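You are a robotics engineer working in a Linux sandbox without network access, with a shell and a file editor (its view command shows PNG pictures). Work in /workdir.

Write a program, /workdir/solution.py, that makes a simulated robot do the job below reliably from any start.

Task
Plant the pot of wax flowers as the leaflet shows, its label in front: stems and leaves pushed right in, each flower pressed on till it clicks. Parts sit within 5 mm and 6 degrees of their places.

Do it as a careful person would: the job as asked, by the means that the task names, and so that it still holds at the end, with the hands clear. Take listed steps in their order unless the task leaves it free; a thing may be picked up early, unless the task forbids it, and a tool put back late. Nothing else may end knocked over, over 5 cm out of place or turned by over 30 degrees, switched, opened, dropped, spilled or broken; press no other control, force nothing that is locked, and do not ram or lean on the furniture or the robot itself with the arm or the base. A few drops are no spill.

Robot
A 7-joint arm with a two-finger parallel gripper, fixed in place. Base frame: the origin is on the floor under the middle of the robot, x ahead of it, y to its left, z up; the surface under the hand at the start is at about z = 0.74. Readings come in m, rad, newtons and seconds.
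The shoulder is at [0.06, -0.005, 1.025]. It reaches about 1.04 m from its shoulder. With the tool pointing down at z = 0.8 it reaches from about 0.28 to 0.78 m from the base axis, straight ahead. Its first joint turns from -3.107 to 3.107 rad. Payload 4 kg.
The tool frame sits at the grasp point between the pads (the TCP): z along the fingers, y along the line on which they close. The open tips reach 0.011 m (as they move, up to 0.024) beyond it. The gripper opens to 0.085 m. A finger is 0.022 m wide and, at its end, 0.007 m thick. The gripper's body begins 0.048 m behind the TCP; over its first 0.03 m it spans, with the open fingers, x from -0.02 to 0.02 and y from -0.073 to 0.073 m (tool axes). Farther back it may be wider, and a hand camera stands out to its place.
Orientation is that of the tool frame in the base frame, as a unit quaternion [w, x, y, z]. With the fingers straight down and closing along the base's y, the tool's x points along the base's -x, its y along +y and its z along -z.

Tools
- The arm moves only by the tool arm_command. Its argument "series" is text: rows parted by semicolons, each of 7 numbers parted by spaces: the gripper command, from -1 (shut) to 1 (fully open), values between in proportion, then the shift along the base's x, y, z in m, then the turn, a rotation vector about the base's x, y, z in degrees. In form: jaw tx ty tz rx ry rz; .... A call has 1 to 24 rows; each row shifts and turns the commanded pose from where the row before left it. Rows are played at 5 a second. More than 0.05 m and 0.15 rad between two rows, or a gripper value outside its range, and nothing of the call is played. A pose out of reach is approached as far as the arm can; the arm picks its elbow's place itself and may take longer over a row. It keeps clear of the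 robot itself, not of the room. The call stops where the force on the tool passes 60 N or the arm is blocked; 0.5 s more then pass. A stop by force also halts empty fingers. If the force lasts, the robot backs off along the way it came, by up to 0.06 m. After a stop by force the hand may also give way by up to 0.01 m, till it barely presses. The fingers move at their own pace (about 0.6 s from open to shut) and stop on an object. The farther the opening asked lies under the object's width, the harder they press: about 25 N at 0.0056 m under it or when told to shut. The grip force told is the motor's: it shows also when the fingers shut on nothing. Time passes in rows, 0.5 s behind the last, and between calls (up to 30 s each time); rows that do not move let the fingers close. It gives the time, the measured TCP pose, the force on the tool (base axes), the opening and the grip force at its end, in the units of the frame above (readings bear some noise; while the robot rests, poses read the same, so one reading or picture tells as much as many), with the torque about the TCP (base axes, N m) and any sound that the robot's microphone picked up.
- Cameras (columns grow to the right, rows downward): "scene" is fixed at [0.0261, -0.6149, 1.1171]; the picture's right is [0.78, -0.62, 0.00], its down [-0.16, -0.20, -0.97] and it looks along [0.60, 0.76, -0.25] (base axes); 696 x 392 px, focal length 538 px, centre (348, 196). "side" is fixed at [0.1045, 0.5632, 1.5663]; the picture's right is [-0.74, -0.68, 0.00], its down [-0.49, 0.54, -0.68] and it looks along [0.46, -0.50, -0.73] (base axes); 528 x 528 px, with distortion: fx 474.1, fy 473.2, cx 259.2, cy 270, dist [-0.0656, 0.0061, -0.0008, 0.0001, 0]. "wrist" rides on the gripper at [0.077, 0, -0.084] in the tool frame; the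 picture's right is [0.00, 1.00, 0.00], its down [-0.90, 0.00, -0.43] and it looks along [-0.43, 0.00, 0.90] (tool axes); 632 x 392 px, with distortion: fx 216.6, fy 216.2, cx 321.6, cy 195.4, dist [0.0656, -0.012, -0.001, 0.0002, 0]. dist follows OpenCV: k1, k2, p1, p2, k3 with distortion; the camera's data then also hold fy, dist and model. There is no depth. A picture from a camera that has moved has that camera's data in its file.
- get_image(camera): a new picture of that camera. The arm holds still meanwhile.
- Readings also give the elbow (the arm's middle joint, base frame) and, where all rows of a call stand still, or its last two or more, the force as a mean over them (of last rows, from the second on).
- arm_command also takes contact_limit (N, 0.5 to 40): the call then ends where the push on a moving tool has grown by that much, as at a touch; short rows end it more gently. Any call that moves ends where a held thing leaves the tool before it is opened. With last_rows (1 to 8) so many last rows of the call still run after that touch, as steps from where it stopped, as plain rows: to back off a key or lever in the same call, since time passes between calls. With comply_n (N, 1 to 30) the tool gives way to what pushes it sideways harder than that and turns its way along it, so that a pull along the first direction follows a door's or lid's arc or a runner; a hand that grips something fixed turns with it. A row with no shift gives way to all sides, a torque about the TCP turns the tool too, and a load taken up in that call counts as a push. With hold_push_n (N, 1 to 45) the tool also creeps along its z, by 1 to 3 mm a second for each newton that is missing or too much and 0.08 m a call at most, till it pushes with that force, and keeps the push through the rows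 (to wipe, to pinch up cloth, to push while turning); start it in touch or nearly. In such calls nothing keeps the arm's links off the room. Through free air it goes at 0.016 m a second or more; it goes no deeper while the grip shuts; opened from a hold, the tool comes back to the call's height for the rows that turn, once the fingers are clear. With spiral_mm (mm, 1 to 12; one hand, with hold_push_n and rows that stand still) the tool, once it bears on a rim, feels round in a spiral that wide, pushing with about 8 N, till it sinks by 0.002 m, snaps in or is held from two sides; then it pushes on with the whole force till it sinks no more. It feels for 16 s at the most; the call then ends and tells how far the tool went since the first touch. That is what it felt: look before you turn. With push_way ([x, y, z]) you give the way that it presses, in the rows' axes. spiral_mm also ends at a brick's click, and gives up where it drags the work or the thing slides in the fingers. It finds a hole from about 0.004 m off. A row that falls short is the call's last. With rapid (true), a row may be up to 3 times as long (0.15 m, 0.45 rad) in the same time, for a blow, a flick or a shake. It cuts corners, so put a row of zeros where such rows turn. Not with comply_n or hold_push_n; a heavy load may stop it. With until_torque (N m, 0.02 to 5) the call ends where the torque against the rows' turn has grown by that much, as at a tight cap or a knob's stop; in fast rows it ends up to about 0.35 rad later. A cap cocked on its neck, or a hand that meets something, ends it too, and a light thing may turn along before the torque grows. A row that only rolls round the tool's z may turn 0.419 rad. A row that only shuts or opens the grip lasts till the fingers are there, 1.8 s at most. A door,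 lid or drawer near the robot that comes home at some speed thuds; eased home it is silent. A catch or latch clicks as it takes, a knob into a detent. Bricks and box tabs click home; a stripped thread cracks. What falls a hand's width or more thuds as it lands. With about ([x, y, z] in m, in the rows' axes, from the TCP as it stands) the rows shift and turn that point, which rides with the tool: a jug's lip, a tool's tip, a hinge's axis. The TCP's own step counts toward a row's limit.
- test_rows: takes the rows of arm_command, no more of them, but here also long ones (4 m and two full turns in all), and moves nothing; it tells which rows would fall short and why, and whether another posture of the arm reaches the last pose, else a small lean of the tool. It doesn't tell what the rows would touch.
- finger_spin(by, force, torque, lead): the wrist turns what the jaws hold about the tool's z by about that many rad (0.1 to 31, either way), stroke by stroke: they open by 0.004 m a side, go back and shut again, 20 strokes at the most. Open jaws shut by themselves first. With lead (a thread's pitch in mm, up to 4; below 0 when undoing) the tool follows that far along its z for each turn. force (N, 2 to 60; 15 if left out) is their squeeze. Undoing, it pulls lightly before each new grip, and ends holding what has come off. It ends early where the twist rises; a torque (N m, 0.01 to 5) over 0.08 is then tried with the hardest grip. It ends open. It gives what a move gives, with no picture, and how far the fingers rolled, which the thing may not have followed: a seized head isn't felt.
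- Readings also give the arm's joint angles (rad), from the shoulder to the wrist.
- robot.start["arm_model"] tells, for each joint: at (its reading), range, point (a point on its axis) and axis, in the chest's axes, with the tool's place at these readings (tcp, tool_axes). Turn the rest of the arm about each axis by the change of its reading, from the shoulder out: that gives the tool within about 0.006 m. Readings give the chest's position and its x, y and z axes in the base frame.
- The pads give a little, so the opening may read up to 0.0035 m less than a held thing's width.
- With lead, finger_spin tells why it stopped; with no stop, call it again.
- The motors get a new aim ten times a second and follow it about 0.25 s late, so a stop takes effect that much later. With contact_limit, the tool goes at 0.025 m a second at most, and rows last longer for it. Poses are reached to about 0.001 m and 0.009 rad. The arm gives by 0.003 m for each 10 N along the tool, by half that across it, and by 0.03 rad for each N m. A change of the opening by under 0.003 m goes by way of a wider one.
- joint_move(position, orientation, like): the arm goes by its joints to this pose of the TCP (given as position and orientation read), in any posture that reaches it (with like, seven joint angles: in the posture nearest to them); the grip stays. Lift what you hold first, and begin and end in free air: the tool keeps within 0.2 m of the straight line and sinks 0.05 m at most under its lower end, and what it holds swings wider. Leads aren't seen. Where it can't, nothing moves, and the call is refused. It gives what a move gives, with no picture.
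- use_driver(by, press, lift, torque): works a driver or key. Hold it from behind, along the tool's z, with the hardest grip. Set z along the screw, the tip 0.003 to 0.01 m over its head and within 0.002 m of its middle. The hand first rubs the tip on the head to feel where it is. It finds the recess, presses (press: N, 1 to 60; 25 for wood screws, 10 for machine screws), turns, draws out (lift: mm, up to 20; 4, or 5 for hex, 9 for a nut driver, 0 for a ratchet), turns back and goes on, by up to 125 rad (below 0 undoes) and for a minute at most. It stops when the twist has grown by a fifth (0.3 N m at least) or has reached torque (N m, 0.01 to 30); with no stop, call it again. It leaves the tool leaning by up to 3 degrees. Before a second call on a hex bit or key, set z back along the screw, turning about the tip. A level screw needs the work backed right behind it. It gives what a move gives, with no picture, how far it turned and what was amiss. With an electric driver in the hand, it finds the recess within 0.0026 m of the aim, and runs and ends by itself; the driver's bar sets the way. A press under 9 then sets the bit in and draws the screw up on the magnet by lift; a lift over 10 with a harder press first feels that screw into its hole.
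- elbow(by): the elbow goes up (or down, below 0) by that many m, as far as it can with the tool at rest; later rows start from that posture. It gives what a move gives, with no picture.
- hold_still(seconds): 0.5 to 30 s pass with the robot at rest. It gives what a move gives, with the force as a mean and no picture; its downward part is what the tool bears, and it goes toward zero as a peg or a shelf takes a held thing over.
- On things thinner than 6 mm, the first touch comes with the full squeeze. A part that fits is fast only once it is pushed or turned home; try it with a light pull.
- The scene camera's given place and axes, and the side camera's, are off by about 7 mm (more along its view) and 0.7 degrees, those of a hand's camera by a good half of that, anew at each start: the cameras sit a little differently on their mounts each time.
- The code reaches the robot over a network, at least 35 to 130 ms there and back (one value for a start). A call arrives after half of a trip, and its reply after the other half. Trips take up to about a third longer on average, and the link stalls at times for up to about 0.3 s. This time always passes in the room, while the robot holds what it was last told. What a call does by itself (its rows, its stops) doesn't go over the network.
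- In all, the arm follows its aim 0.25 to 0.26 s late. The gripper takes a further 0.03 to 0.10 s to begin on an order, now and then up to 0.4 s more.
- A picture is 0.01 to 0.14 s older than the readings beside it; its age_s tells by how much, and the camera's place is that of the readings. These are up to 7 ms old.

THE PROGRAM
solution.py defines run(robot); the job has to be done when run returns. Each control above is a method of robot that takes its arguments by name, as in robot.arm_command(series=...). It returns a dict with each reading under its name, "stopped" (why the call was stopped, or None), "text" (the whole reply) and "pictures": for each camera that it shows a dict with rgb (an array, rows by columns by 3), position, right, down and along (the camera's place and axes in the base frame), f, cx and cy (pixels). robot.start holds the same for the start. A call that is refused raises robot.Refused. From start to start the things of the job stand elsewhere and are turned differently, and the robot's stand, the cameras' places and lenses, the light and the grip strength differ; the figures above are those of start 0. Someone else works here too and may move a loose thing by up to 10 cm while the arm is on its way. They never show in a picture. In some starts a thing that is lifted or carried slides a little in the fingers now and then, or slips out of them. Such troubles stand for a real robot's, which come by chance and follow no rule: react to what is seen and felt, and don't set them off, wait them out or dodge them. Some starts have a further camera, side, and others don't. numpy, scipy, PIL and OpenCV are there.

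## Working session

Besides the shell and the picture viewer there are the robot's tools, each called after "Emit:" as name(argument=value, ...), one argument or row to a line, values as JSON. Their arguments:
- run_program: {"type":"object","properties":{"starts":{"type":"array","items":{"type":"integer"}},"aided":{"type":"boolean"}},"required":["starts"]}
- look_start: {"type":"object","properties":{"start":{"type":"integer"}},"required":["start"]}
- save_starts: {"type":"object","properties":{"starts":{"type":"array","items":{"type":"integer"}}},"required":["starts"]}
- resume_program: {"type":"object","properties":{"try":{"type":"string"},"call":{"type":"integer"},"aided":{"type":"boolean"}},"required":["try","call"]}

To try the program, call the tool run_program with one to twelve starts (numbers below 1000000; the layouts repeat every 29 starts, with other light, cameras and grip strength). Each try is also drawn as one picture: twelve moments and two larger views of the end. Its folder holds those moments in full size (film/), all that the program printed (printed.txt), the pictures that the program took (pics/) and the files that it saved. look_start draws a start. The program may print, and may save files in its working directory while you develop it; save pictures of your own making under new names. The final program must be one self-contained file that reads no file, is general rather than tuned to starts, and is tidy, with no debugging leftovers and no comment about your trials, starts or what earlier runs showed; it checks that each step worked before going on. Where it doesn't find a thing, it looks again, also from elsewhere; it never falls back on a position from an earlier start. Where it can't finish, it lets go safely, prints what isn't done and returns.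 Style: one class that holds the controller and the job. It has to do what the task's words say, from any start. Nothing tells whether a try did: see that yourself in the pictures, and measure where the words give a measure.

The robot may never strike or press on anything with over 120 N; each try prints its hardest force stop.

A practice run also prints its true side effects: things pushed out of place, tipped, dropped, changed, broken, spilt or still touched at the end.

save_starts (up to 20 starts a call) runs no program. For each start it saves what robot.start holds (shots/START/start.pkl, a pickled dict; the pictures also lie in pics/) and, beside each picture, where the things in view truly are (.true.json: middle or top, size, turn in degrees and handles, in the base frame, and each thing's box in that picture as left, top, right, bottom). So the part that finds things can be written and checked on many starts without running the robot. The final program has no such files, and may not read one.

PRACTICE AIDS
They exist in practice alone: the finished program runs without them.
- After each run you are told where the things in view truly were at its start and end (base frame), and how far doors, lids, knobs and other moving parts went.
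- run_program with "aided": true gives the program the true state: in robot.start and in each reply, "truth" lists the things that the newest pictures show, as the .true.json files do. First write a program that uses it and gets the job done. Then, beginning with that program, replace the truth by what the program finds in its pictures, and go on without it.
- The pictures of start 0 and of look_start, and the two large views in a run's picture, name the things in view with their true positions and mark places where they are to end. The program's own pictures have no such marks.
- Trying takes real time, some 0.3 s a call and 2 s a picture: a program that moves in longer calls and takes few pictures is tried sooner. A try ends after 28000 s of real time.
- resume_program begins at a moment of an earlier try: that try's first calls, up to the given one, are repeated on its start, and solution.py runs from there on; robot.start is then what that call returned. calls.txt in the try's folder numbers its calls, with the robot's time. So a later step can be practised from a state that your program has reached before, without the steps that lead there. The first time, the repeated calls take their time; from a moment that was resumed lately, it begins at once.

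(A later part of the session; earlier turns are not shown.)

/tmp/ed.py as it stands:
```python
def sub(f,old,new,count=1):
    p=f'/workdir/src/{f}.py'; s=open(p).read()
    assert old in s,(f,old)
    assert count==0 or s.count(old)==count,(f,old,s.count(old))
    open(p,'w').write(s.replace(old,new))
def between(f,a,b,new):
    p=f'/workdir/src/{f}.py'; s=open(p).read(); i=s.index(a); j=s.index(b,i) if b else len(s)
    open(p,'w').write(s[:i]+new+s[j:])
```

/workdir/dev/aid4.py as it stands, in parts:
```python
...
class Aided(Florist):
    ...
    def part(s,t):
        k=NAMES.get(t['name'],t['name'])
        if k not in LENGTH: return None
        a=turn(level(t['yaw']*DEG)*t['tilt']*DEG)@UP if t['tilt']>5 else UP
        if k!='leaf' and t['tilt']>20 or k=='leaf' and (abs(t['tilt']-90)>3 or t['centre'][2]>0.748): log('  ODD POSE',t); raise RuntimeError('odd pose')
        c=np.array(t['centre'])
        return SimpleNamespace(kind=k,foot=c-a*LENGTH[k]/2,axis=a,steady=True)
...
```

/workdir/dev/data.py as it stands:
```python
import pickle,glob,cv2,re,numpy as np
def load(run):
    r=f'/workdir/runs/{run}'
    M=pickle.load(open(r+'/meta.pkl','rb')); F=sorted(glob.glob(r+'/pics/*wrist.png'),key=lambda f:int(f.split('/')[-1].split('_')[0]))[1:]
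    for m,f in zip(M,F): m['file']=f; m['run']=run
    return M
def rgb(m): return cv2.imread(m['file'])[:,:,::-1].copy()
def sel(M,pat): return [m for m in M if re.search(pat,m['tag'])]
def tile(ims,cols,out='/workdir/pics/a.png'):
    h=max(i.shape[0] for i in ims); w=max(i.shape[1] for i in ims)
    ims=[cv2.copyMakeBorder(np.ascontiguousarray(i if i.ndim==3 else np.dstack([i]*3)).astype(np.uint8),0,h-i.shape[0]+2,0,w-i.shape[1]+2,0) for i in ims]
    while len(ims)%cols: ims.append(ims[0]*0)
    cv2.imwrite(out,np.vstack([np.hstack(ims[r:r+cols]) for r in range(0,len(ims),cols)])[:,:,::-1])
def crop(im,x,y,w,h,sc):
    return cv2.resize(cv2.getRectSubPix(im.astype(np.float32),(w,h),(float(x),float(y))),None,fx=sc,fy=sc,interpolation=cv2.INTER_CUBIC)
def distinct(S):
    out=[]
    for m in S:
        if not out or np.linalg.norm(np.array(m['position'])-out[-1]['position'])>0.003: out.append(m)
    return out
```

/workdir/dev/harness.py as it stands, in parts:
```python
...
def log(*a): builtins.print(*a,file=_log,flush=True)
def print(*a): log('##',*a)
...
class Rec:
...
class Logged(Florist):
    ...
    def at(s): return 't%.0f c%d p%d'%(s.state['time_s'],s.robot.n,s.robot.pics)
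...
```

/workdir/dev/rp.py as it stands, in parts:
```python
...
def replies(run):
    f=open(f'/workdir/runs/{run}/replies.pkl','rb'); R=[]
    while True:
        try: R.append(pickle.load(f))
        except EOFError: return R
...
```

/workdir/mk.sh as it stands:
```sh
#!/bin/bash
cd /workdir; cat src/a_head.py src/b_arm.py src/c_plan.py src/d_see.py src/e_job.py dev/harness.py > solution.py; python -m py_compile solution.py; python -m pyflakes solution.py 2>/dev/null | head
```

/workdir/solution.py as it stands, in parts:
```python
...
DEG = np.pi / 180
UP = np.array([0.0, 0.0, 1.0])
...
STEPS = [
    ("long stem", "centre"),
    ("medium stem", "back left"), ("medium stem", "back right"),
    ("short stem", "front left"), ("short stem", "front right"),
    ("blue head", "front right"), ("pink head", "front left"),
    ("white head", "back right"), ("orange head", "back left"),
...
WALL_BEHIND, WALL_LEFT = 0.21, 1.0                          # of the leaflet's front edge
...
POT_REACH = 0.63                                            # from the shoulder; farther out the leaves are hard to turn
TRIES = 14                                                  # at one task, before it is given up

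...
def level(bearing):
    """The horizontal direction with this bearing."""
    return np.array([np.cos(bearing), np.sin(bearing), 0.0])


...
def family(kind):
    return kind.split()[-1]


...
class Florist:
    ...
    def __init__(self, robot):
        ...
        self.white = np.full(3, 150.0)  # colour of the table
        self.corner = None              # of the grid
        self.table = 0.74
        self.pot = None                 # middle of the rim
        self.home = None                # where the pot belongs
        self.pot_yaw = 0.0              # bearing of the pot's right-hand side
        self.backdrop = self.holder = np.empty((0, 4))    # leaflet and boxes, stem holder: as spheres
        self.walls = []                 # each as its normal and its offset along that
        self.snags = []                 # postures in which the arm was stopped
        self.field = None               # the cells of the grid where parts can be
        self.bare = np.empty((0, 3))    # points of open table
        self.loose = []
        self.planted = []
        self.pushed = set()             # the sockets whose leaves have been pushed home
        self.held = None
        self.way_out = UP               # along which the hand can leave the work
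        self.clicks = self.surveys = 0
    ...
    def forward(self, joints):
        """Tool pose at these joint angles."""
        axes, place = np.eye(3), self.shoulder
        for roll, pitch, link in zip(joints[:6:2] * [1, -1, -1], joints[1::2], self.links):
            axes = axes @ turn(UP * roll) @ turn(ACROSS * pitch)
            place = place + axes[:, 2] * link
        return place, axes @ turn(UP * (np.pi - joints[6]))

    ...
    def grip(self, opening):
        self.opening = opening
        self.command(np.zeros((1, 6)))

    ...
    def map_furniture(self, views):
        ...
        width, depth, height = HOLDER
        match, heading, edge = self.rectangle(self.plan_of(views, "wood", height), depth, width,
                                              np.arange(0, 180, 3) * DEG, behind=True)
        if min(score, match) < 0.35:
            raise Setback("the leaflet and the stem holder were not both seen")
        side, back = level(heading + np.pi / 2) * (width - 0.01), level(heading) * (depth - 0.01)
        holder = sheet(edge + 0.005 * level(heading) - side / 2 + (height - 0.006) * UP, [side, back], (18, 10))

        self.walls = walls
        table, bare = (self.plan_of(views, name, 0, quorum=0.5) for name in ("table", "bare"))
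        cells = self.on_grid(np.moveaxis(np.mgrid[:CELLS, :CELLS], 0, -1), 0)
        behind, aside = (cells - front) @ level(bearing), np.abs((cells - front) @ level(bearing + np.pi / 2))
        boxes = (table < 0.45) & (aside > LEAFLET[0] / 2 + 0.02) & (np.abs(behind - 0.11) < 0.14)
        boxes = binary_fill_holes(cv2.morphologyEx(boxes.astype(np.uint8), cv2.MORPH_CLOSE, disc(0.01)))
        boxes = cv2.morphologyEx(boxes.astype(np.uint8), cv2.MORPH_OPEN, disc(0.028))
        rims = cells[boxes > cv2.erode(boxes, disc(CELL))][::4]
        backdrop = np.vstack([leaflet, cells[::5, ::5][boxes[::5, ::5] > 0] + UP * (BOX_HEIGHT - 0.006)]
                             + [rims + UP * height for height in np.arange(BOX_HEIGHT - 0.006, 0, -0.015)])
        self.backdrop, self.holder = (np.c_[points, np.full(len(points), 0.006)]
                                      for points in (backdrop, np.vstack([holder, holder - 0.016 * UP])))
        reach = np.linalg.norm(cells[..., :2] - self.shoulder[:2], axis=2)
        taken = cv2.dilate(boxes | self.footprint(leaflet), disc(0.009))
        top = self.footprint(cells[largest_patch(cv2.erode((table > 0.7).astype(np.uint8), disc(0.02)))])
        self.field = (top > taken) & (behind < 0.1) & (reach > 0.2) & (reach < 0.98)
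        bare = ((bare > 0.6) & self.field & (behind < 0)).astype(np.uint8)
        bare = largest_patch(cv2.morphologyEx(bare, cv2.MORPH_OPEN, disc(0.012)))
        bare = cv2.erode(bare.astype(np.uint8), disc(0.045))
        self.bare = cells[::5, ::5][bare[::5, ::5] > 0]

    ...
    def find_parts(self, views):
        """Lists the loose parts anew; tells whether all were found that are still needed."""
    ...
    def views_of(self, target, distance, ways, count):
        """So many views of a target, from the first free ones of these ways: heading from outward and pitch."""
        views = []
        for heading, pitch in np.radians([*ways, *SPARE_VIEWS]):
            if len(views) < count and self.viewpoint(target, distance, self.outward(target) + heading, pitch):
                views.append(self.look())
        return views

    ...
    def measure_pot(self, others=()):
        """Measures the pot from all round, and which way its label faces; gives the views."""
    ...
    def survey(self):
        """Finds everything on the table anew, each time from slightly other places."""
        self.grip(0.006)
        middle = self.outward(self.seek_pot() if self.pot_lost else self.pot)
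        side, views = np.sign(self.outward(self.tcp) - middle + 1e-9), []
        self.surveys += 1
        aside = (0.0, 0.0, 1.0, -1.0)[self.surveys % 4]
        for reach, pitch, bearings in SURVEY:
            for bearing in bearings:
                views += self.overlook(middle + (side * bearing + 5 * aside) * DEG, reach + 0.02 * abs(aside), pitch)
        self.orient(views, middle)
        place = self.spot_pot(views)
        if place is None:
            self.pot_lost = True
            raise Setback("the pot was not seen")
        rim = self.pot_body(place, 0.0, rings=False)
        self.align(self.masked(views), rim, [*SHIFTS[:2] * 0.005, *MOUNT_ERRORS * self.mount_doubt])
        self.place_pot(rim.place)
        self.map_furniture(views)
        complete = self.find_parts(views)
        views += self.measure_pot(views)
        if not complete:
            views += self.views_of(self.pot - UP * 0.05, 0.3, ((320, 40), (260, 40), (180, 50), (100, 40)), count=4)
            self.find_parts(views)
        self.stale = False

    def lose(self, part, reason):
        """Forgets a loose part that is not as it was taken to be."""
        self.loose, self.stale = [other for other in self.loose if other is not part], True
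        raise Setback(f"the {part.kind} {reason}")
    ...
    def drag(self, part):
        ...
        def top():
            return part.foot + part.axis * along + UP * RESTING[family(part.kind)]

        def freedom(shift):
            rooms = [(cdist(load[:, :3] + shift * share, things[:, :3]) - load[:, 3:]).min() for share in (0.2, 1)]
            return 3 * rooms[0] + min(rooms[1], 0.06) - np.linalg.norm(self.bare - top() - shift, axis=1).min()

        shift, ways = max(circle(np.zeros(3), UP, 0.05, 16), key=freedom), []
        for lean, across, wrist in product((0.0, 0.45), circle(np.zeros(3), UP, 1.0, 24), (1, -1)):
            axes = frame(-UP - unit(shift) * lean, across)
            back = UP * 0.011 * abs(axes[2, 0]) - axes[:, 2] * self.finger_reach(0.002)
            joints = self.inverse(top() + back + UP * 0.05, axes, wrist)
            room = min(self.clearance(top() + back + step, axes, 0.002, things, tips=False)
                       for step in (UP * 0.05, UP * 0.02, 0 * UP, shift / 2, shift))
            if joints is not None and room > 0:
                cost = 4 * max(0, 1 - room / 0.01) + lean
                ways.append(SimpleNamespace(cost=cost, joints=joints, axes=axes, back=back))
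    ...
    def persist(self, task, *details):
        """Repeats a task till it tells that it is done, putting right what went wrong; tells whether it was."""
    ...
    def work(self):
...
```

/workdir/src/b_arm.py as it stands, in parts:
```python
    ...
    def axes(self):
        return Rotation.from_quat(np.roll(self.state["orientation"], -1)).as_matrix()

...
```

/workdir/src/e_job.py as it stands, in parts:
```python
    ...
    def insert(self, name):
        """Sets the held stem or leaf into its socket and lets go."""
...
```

View /workdir/runs/037_start1019/film.png

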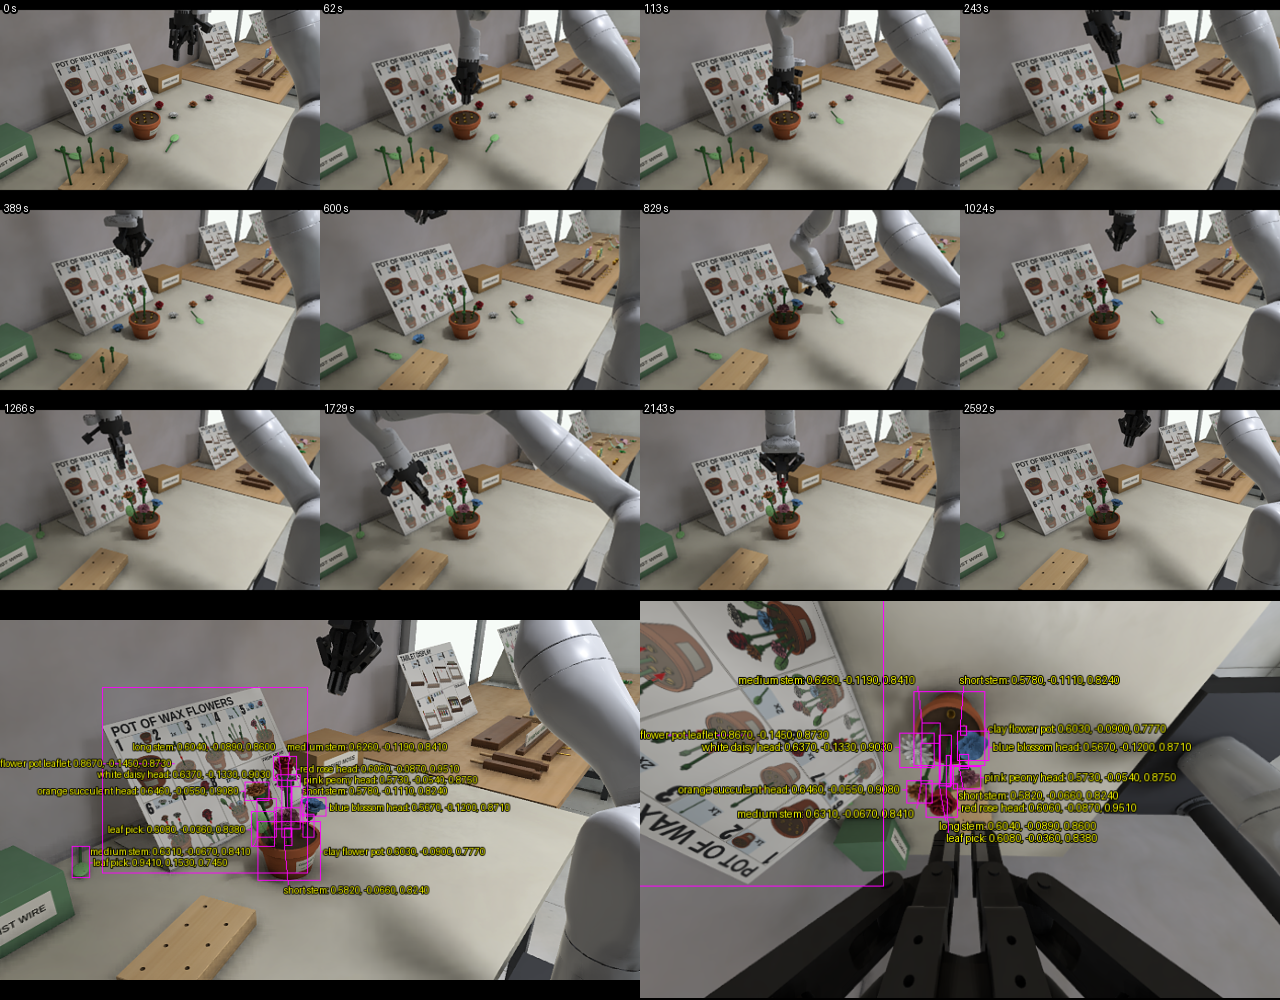

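```bash
cd /workdir; cp solution.py /workdir/dev/final_037.py; ls runs/037_start1019/pics | wc -l; ls runs/037_start1019/pics | head -8; cat runs/037_start1019/pics/150_wrist.json; grep -n get_image runs/037_start1019/calls.txt | awk '{print NR": "$0}' | sed -n '185,250p' | tr '\n' ' '
```

```text
1002
000_scene.json
000_scene.png
000_side.json
000_side.png
000_wrist.json
000_wrist.png
004_wrist.json
004_wrist.png
185: 601:601 927.4 s get_image 186: 603:603 933.7 s get_image 187: 607:607 939.9 s get_image 188: 609:609 941.3 s get_image 189: 612:612 943.8 s get_image 190: 614:614 945.5 s get_image 191: 616:616 947.2 s get_image 192: 618:618 949.6 s get_image 193: 620:620 951.2 s get_image 194: 626:626 957.7 s get_image 195: 632:632 968.7 s get_image 196: 634:634 970.1 s get_image 197: 637:637 973.0 s get_image 198: 639:639 974.1 s get_image 199: 641:641 976.7 s get_image 200: 649:649 992.0 s get_image 201: 652:652 996.2 s get_image 202: 655:655 999.9 s get_image 203: 660:660 1009.9 s get_image 204: 662:662 1012.1 s get_image 205: 664:664 1014.6 s get_image 206: 666:666 1017.1 s get_image 207: 669:669 1021.6 s get_image 208: 671:671 1023.8 s get_image 209: 673:673 1025.8 s get_image 210: 675:675 1027.9 s get_image 211: 677:677 1030.7 s get_image 212: 679:679 1032.8 s get_image 213: 681:681 1035.4 s get_image 214: 684:684 1040.1 s get_image 215: 688:688 1050.9 s get_image 216: 691:691 1056.2 s get_image 217: 694:694 1061.5 s get_image 218: 697:697 1067.5 s get_image 219: 700:700 1084.7 s get_image 220: 705:705 1091.8 s get_image 221: 709:709 1098.4 s get_image 222: 713:713 1105.4 s get_image 223: 719:719 1121.3 s get_image 224: 721:721 1122.4 s get_image 225: 724:724 1125.5 s get_image 226: 726:726 1126.7 s get_image 227: 728:728 1128.4 s get_image 228: 733:733 1139.9 s get_image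 229: 739:739 1149.5 s get_image 230: 741:741 1150.7 s get_image 231: 745:745 1154.9 s get_image 232: 758:758 1179.7 s get_image 233: 761:761 1183.9 s get_image 234: 764:764 1187.5 s get_image 235: 767:767 1192.3 s get_image 236: 778:778 1209.5 s get_image 237: 781:781 1213.4 s get_image 238: 784:784 1217.1 s get_image 239: 789:789 1227.1 s get_image 240: 791:791 1229.2 s get_image 241: 793:793 1231.7 s get_image 242: 795:795 1234.1 s get_image 243: 798:798 1238.5 s get_image 244: 800:800 1240.6 s get_image 245: 802:802 1242.7 s get_image 246: 804:804 1244.9 s get_image 247: 806:806 1247.7 s get_image 248: 808:808 1250.0 s get_image 249: 810:810 1252.6 s get_image 250: 813:813 1257.4 s get_image cat: runs/037_start1019/pics/150_wrist.json: No such file or directory
```

```bash
cd /workdir; cat > /tmp/t15.py <<'EOF'
import sys,glob,re; sys.path.insert(0,'/workdir/dev')
from rp import *
run,a,b=sys.argv[1],int(sys.argv[2]),int(sys.argv[3]); ims=[]
F=sorted(glob.glob(f'runs/{run}/pics/*_wrist.png'),key=lambda f:int(re.findall(r'/(\d+)_wrist',f)[0]))
for f in F:
    n=int(re.findall(r'/(\d+)_wrist',f)[0])
    if a<=n<=b:
        im=cv2.imread(f)[:,:,::-1].copy(); im=cv2.resize(im[20:340,120:520],None,fx=.9,fy=.9,interpolation=cv2.INTER_AREA); cv2.putText(im,str(n),(5,18),0,.6,(255,255,0),2); ims.append(im)
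tile(ims,4,'pics/a.png')
EOF
python /tmp/t15.py 037_start1019 603 652; sed -n 603,650p runs/037_start1019/calls.txt | tr '\n' ';'
```

```text
603 933.7 s get_image;604 935.8 s arm_command;605 938.5 s joint_move;606 939.8 s joint_move;607 939.9 s get_image;608 941.2 s arm_command;609 941.3 s get_image;610 942.5 s arm_command;611 943.7 s arm_command;612 943.8 s get_image;613 945.4 s arm_command;614 945.5 s get_image;615 947.1 s arm_command;616 947.2 s get_image;617 949.5 s joint_move;618 949.6 s get_image;619 951.1 s joint_move;620 951.2 s get_image;621 952.6 s arm_command;622 954.2 s arm_command;623 955.0 s arm_command;624 956.0 s arm_command;625 957.5 s arm_command;626 957.7 s get_image;627 959.3 s arm_command;628 960.8 s joint_move;629 963.4 s joint_move;630 966.0 s joint_move;631 968.6 s joint_move;632 968.7 s get_image;633 970.0 s arm_command;634 970.1 s get_image;635 971.2 s arm_command;636 972.9 s arm_command;637 973.0 s get_image;638 974.0 s arm_command;639 974.1 s get_image;640 976.6 s arm_command;641 976.7 s get_image;642 980.2 s joint_move;643 981.0 s arm_command;644 982.6 s arm_command;645 983.6 s arm_command;646 986.3 s joint_move;647 989.2 s joint_move;648 991.9 s joint_move;649 992.0 s get_image;650 994.4 s joint_move;
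```

View /workdir/pics/a.png

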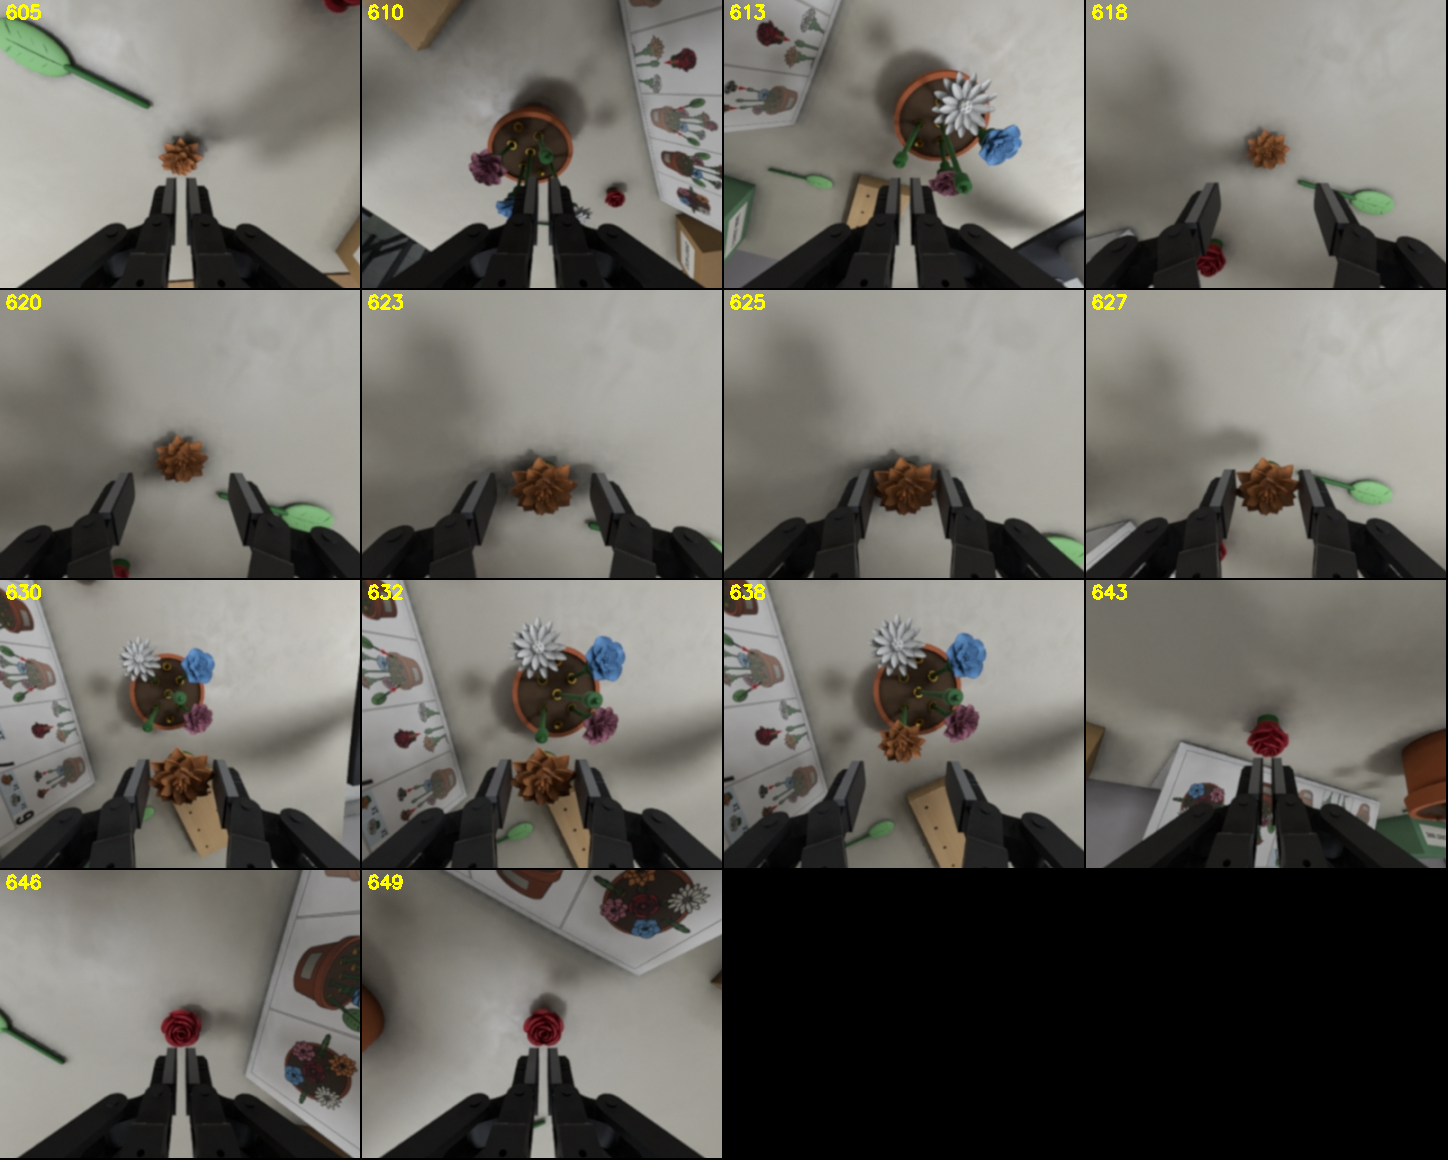

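```bash
cd /workdir; python /tmp/t15.py 037_start1019 682 730
```

```text
(no output)
```

View /workdir/pics/a.png

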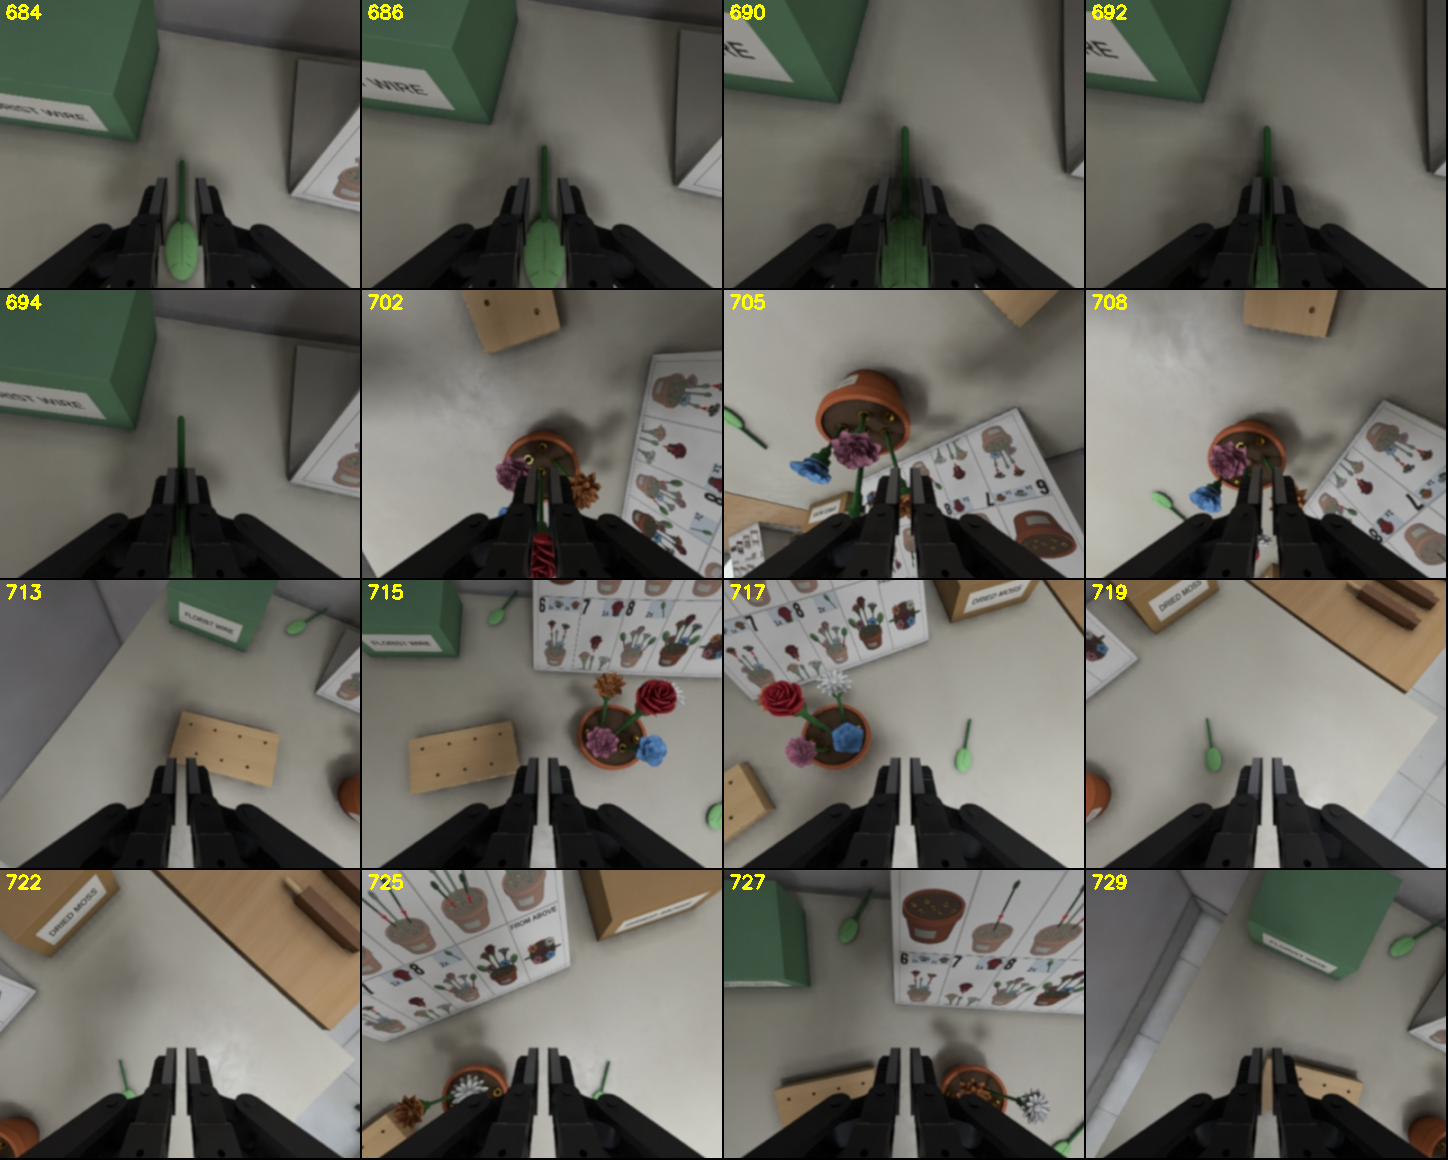

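```bash
cd /workdir; cat runs/037_start1019/pics/694_wrist.json; echo; ls runs/037_start1019/pics/*_wrist.png | sed 's/.*\///' | sort -n | awk '{print NR-1": "$0}' | grep -E ': (684|694|702)_'; grep get_image runs/037_start1019/calls.txt | awk '{print NR": "$0}' | sed -n '210,214p'; grep -c . runs/037_start1019/calls.txt; cat dev/rp.py | head -50
```

```text
{"position": [0.7122, 0.1691, 0.9516], "right": [0.2206, -0.9754, -0.0004], "down": [-0.9201, -0.2079, -0.3319], "along": [0.3236, 0.0736, -0.9433], "f": 216.6, "cx": 321.6, "cy": 195.4, "fy": 216.2, "dist": [0.0656, -0.012, -0.001, 0.0002, 0], "model": "radial", "age_s": 0.041}
195: 684_wrist.png
199: 694_wrist.png
200: 702_wrist.png
210: 675 1027.9 s get_image
211: 677 1030.7 s get_image
212: 679 1032.8 s get_image
213: 681 1035.4 s get_image
214: 684 1040.1 s get_image
1512
import sys,pickle,glob,cv2,os,time,numpy as np
sys.path.insert(0,'/workdir/dev')
from data import tile,crop
def replies(run):
    f=open(f'/workdir/runs/{run}/replies.pkl','rb'); R=[]
    while True:
        try: R.append(pickle.load(f))
        except EOFError: return R
def picfiles(run): return sorted(glob.glob(f'/workdir/runs/{run}/pics/*wrist.png'),key=lambda f:int(f.split('/')[-1].split('_')[0]))
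class Stop(BaseException): pass
class Replay:
    class Refused(Exception): pass
    def __init__(s,run,upto=None): s.R=replies(run); s.F=picfiles(run); s.start=s.R[0][2]; s.n=0; s.pics=0; s.upto=upto
    def __getattr__(s,name):
        def call(**k):
            s.n+=1
            if s.n>=len(s.R) or s.upto and s.n>s.upto: raise Stop()
            nm,kk,o=s.R[s.n]
            assert nm==name,(s.n,nm,name)
            if isinstance(o,str): raise s.Refused(o)
            if name=='get_image':
                s.pics+=1; o=dict(o,pictures={'wrist':dict(o['pictures']['wrist'],rgb=cv2.imread(s.F[s.pics])[:,:,::-1].copy())})
            return o
        return call
def module(run=None):
    src=open(f'/workdir/runs/{run}/solution.py' if run else '/workdir/solution.py').read().replace("open('log.txt','w')","open('/tmp/replay_log.txt','w')")
    g={'__name__':'sol'}; exec(compile(src,'sol','exec'),g); return g
KEEP=('walls','state','opening','mount','mount_doubt','white','corner','table','pot','home','pot_yaw','backdrop','holder','field','bare','loose','planted','pushed','held','pot_lost','stale','surveys')
def snapshots(run):
    """State of the controller just before each picture, by replay of the run's own program."""
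    f=f'/tmp/snap_{run}.pkl'
    if os.path.exists(f): return pickle.load(open(f,'rb'))
    import copy,inspect
    g=module(run); S={}
    class Snap(g['Logged']):
        def look(s):
            v=super().look(); d={k:getattr(s,k,[]) for k in KEEP}
            d['state']={k:x for k,x in s.state.items() if k!='pictures'}
            d['loose']=[g['SimpleNamespace'](**{**vars(p),'views':[],'seen':[w.n for w in p.views]}) for p in s.loose]; d['planted']=list(s.planted); d['pushed']=set(s.pushed)
            d['held']=s.held and g['SimpleNamespace'](**{**vars(s.held),'view':None,'seen':getattr(getattr(s.held,'view',None),'n',None)})
            d['by']=[fr.function for fr in inspect.stack(0)[1:6]]; d['call']=s.robot.n; d['T']=s.T; d['picture']={k:x for k,x in s.state['pictures']['wrist'].items() if k!='rgb'}
            S[v.n]=d; return v
    s=Snap(Replay(run))
    try: s.work()
    except Stop: pass
    except Exception as e: print('ended',run,repr(e)[:80])
    pickle.dump(S,open(f,'wb')); return S
if __name__=='__main__':
    for r in sys.argv[1:]: t=time.time(); print(r,len(snapshots(r)),round(time.time()-t))
```

```bash
cd /workdir; cat > /tmp/t16.py <<'EOF'
import sys,glob; sys.path.insert(0,'/workdir/dev')
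from rp import *
np.set_printoptions(precision=3,suppress=True,linewidth=200)
from scipy.spatial.transform import Rotation
for d in sorted(glob.glob('runs/0[23]*/replies.pkl')):
    run=d.split('/')[1]
    if int(run[:3])<27: continue
    R=replies(run); last=None; T={}
    for i,(n,k,o) in enumerate(R):
        if not isinstance(o,dict): continue
        if 'held thing left' in (o.get('stopped') or ''):
            prev=[x for _,_,x in R[:i] if isinstance(x,dict) and x.get('truth') and 'pictures' in x][-1]
            pp=[x for _,_,x in R[:i] if isinstance(x,dict) and 'position' in x][-1]
            held=min(prev['truth'],key=lambda t:np.linalg.norm(np.array(t['centre'])-pp['position'])+9*('pot' in t['name']))
            later=[t for _,_,x in R[i:i+70] if isinstance(x,dict) for t in x.get('truth') or [] if t['name']==held['name']]
            p=np.array(o['position']); z=Rotation.from_quat(np.roll(o['orientation'],-1)).as_matrix()[:,2]
            before=[np.array(t['centre']) for _,_,x in R[max(0,i-200):i] if isinstance(x,dict) for t in x.get('truth') or [] if t['name']==held['name']]
            L=np.unique(np.round([t['centre'] for t in later],2),axis=0) if later else []
            print(run,i,n,held['name'][:8],'tcp',p,'z',z.round(1),'d',[ (c-p).round(2).tolist() for c in L][:3])
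            
EOF
python /tmp/t16.py
```

```text
027_start0 586 arm_command leaf pic tcp [ 0.589 -0.127  0.792] z [-0.2  0.1 -1. ] d [[-0.02, 0.34, 0.05], [-0.01, -0.0, -0.05], [-0.01, -0.0, 0.03]]
027_start0 650 joint_move leaf pic tcp [ 0.743 -0.055  0.987] z [ 1.   0.1 -0.3] d [[-0.17, 0.26, -0.15], [-0.08, -0.09, -0.25]]
027_start44 585 arm_command leaf pic tcp [0.475 0.34  0.838] z [ 0.8 -0.1 -0.6] d [[0.02, 0.0, -0.1], [0.08, -0.57, -0.1]]
032_start1 426 arm_command white da tcp [0.488 0.067 0.949] z [-0.3  0.3 -0.9] d [[0.05, -0.11, -0.14], [0.1, -0.12, -0.2], [0.1, -0.12, -0.13]]
033_start10 441 joint_move red rose tcp [0.725 0.074 1.043] z [ 0.1  0.2 -1. ] d [[-0.02, -0.17, -0.28]]
033_start11 364 arm_command pink peo tcp [ 0.392 -0.213  0.852] z [ 0. -0. -1.] d [[0.01, 0.02, -0.09], [0.01, 0.03, -0.02], [0.07, 0.01, -0.04]]
033_start12 346 joint_move white da tcp [ 0.623 -0.097  0.933] z [-0.1 -0.1 -1. ] d [[-0.07, -0.03, -0.17], [-0.07, -0.03, -0.1], [-0.02, 0.02, -0.16]]
033_start12 677 joint_move leaf pic tcp [0.411 0.439 0.9  ] z [-0.2 -0.2 -1. ] d [[0.04, 0.03, -0.16], [0.04, 0.03, -0.08], [0.04, 0.03, -0.02]]
033_start7 592 arm_command leaf pic tcp [ 0.604 -0.076  0.84 ] z [ 0.8 -0.1 -0.6] d [[-0.04, 0.27, 0.06], [-0.04, 0.27, 0.12], [-0.04, 0.27, 0.24]]
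033_start7 722 arm_command leaf pic tcp [0.618 0.538 0.84 ] z [ 0.8  0.  -0.6] d [[-0.23, -0.42, 0.41], [-0.22, -0.42, 0.26], [-0.11, -0.48, 0.33]]
033_start8 297 arm_command pink peo tcp [ 0.56  -0.558  0.854] z [ 0.2 -0.1 -1. ] d [[-0.12, 0.16, 0.1], [0.01, -0.0, -0.09], [0.01, -0.0, -0.02]]
034_start8 539 arm_command leaf pic tcp [0.759 0.164 0.782] z [ 0.1 -0.2 -1. ] d [[-0.26, 0.17, -0.04], [-0.26, 0.17, -0.02], [-0.26, 0.17, 0.04]]
036_start10 550 arm_command leaf pic tcp [0.521 0.06  0.786] z [ 0.  0. -1.] d [[-0.03, -0.01, 0.09], [-0.0, -0.0, -0.05], [-0.0, -0.0, 0.03]]
```

Emit:
save_starts(
  starts=[1019],
)

```text
shots/1019: start.pkl, pics/000_scene.true.json, pics/000_wrist.true.json, pics/000_side.true.json
```

```bash
cd /workdir; cat > /tmp/e1.py <<'EOF'
exec(open('/tmp/ed.py').read())
sub('d_see','''(behind < 0.1) & (reach''','''(behind < WALL_BEHIND) & (reach''')
sub('d_see','''        self.walls = walls
''','''        self.walls = walls
        self.nooks = front + 0.13 * level(bearing) + np.outer([0.28, -0.28], level(bearing + np.pi / 2))
''')
sub('a_head','''        self.snags = []''','''        self.nooks = []                 # points of the table in the gaps beside the leaflet
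        self.snags = []''')
sub('d_see','''        complete = self.find_parts(views)
        views += self.measure_pot(views)
        if not complete:
            views += self.views_of(self.pot - UP * 0.05, 0.3, ((320, 40), (260, 40), (180, 50), (100, 40)), count=4)
            self.find_parts(views)
''','''        complete = self.find_parts(views)
        views += self.measure_pot(views)
        if not complete:
            views += self.views_of(self.pot - UP * 0.05, 0.3, ((320, 40), (260, 40), (180, 50), (100, 40)), count=4)
            complete = self.find_parts(views)
        if not complete:
            for nook in self.nooks:
                views += self.views_of(nook, 0.28, ((0, 60), (335, 50), (25, 50)), count=3)
            self.find_parts(views)
''')
sub('e_job','product((0.0, 0.45), circle','product((0.0, 0.45, 1.0), circle')
EOF
python /tmp/e1.py; sed -i "s/KEEP=('walls',/KEEP=('nooks','walls',/" dev/rp.py; ./mk.sh; cat >> solution.py <<'EOF'

def run(robot):
    now=robot.start; r=Rec(robot); r.start=pickle.load(open('/workdir/shots/1019/start.pkl','rb')); s=Logged(r); s.state=now
    s.planted=STEPS[:10]; s.pot=s.home=np.array([0.603,-0.09,0.8133]); s.pot_yaw=-96*DEG; s.pot_lost=False
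    try:
        for st in STEPS[10:]: log(s.persist(s.carry_out,*st))
        log('END',s.at())
    except Exception: log(traceback.format_exc()); builtins.print('CRASH')
EOF
sed -i 's/^TRIES = 14 /TRIES = 7  /' solution.py
```

```text
(no output)
```

Emit:
resume_program(
  try="037_start1019",
  call=645,
  aided=true,
)

```text
start 1019: the program ran to its end; ended at 1348 s after 223 calls; force stops 0; side effects: none; picture: runs/039_start1019/film.png
truly, at the start (base frame, m): clay flower pot middle [0.6, -0.09, 0.777], turned -90.0 degrees; short stem middle [0.531, 0.177, 0.789], turned -75.0 degrees; short stem middle [0.544, 0.129, 0.789], turned -75.0 degrees; medium stem middle [0.578, 0.216, 0.806], turned -75.0 degrees; medium stem middle [0.591, 0.168, 0.806], turned -75.0 degrees; long stem middle [0.567, 0.265, 0.824], turned -75.0 degrees; leaf pick middle [0.481, -0.1, 0.745], turned 15.0 degrees; leaf pick middle [0.726, 0.172, 0.745], turned -77.0 degrees; pink peony head middle [0.545, -0.521, 0.755], turned 90.0 degrees; blue blossom head middle [0.7, -0.04, 0.752], turned -6.0 degrees; orange succulent head middle [0.572, -0.408, 0.755], turned -15.0 degrees; white daisy head middle [0.588, -0.267, 0.75], turned 61.0 degrees; red rose head middle [0.686, -0.29, 0.759], turned 22.0 degrees; flower pot leaflet middle [0.867, -0.145, 0.873], turned -90.0 degrees
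truly, at the end (base frame, m): clay flower pot middle [0.603, -0.09, 0.777], turned -96.0 degrees; short stem middle [0.578, -0.111, 0.824], turned -149.0 degrees; short stem middle [0.582, -0.066, 0.824], turned -62.0 degrees; medium stem middle [0.626, -0.119, 0.841], turned -56.0 degrees; medium stem middle [0.631, -0.067, 0.841], turned -72.0 degrees; long stem middle [0.604, -0.089, 0.86], turned -65.0 degrees; leaf pick middle [0.608, -0.036, 0.838], turned 84.0 degrees; leaf pick middle [0.597, -0.145, 0.838], turned 83.0 degrees; pink peony head middle [0.573, -0.054, 0.875], turned -170.0 degrees; blue blossom head middle [0.567, -0.12, 0.871], turned -91.0 degrees; orange succulent head middle [0.646, -0.055, 0.908], turned -4.0 degrees; white daisy head middle [0.637, -0.133, 0.903], turned 58.0 degrees; red rose head middle [0.606, -0.086, 0.951], turned 1.0 degrees; flower pot leaflet middle [0.867, -0.145, 0.873], turned -90.0 degrees; stem holder middle [0.558, 0.185, 0.756], turned -75.0 degrees
```

```bash
cd /workdir; grep -vE '^    (pot \[|hold|inhand)' runs/039_start1019/log.txt | cut -c1-140 | head -50
```

```text
    pot score [0.31 0.05]
    leaflet 0.79
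 found 2 True t1021 c28 p12 12 views
    leaf True [ 0.552 -0.356  0.745] [-0.2 -0.0 0.0] tilt 90/90 yaw 0
    leaf True [0.993 0.125 0.745] [0.3 0.6 0.0] tilt 90/90 yaw 0
  pot fit [-1.0 -0.3 -0.2] 0.3 [0.83 0.81 0.78 0.87] [1.1 2.9 -5.7 6.5 -2.7 -2.5] t1045 c41 p16
leaf t1045 c41 p16 lean 40 at 0.058 skew 0 room 23.2 cost 0.4
    tracked [-1.3 0.5 -1.6] tilt 90/90 yaw 1 0.95 moved 1.9 t1058 c46 p17
    tracked [-1.3 0.6 -1.6] tilt 90/90 yaw 0 0.96 moved 0.1 t1059 c48 p18
    tracked [-1.3 0.8 -1.6] tilt 90/90 yaw 0 0.96 moved 0.2 t1062 c51 p19
  fit left room 13.0 cost 1.7
  press 3 [-0.2 0.1 21.5] [-0.2 -0.4 0.5] [1.8, -0.7, -0.3] False
    blade leaf 0.91 top off [0.6 -0.1 5.6] err [0.6 0.4 2.5] tilt 25/26 t1124 c91 p28
  blade error 63.6 proud 5.6 ('true yaw -66', '[0.4 -0.5 3.1]')
    blade leaf 0.90 top off [2.1 0.7 1.3] err [0.3 0.5 1.1] tilt 26/26 t1156 c111 p32
  blade error 0.6 proud 1.3 ('true yaw -0', '[0.2 0.5 0.2]')
True
leaf t1156 c111 p32 lean 45 at 0.041 skew 20 room 8.7 cost 2.3
    tracked [-1.1 0.3 -1.1] tilt 90/90 yaw 1 0.96 moved 2.0 t1172 c117 p33
    tracked [-1.2 0.2 -1.2] tilt 90/90 yaw 0 0.96 moved 0.0 t1174 c119 p34
    tracked [-1.3 0.4 -1.3] tilt 90/90 yaw 0 0.96 moved 0.2 t1177 c122 p35
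  set down [0.761 0.14  0.745] [-0.98 -0.2  -0.  ] t1180 c125 p36
  press 2 [-0.6 0.3 20.2] [-0.6 -0.5 0.0] [-0.7, 0.6, -0.2] True
  inspected leaf True [-0.6 -0.2 0.0] tilt 90/90 yaw 0 0.98 3 t1237 c151 p39
leaf t1237 c151 p39 lean 45 at 0.058 skew 0 room 13.6 cost 0.9
    tracked [-1.0 0.3 -1.0] tilt 90/90 yaw 0 0.96 moved 0.8 t1247 c157 p40
    tracked [-1.0 0.3 -1.0] tilt 90/90 yaw 0 0.96 moved 0.1 t1248 c159 p41
    tracked [-1.0 0.4 -1.0] tilt 90/90 yaw 0 0.96 moved 0.1 t1252 c163 p42
  fit right room 11.1 cost 2.5
  press 3 [0.3 -0.6 21.3] [0.0 -1.0 12.3] [0.5, -0.2, 0.1] True
  press 5 [0.0 -1.0 12.3] [0.5 0.2 0.7] [0.9, 0.5, -0.4] False
    blade leaf 0.90 top off [1.8 0.0 10.5] err [0.5 -1.9 1.7] tilt 26/27 t1309 c201 p51
  blade error -85.6 proud 10.6 ('true yaw 85', '[1.9 -0.3 8.9]')
    blade leaf 0.98 top off [2.3 -1.2 1.2] err [-0.0 -0.8 0.7] tilt 26/26 t1348 c223 p55
  blade error 1.2 proud 1.2 ('true yaw -1', '[0.2 -1.2 0.5]')
True
END t1348 c223 p55
```

```bash
cd /workdir; cat > dev/clumsy.py <<'EOF'

class Clumsy(Logged):
    due=None; rng=None; drops=0
    def pick(s,part,w):
        super().pick(part,w)
        if s.rng is None: s.rng=np.random.default_rng(int(abs(s.robot.start['position'][1])*1e4)+SEED)
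        s.due=s.rng.uniform(0,0.8) if s.rng.random()<P[family(part.kind)] and s.drops<5 else None
        s.origin=s.tcp
    def pose_arm(s,j):
        if s.held is not None and s.due is not None:
            D=np.linalg.norm((s.origin-s.pot)[:2])
            for q in np.linspace(s.joints,j,8)[1:]:
                if np.linalg.norm((s.forward(q)[0]-s.origin)[:2])>=s.due*D:
                    super().pose_arm(q); s.due=None; s.drops+=1
                    log('!! DROP',s.held.kind,'from pot',(s.tcp-s.pot).round(2),s.at())
                    s.grip(s.state['width']+0.012); s.grip(0.0)
                    break
        return super().pose_arm(j)
P={'stem':0.25,'head':0.35,'leaf':0.4}; SEED=0
def run(robot):
    s=Clumsy(Rec(robot))
    try: s.work(); log('END',s.at())
    except Exception: log(traceback.format_exc()); builtins.print('CRASH')
EOF
./mk.sh; cat dev/clumsy.py >> solution.py; sed -i 's/^TRIES = 14 /TRIES = 9  /' solution.py; sed -i "s/class Snap(g\['Logged'\])/class Snap(g.get('Clumsy',g['Logged']))/" dev/rp.py
```

```text
(no output)
```

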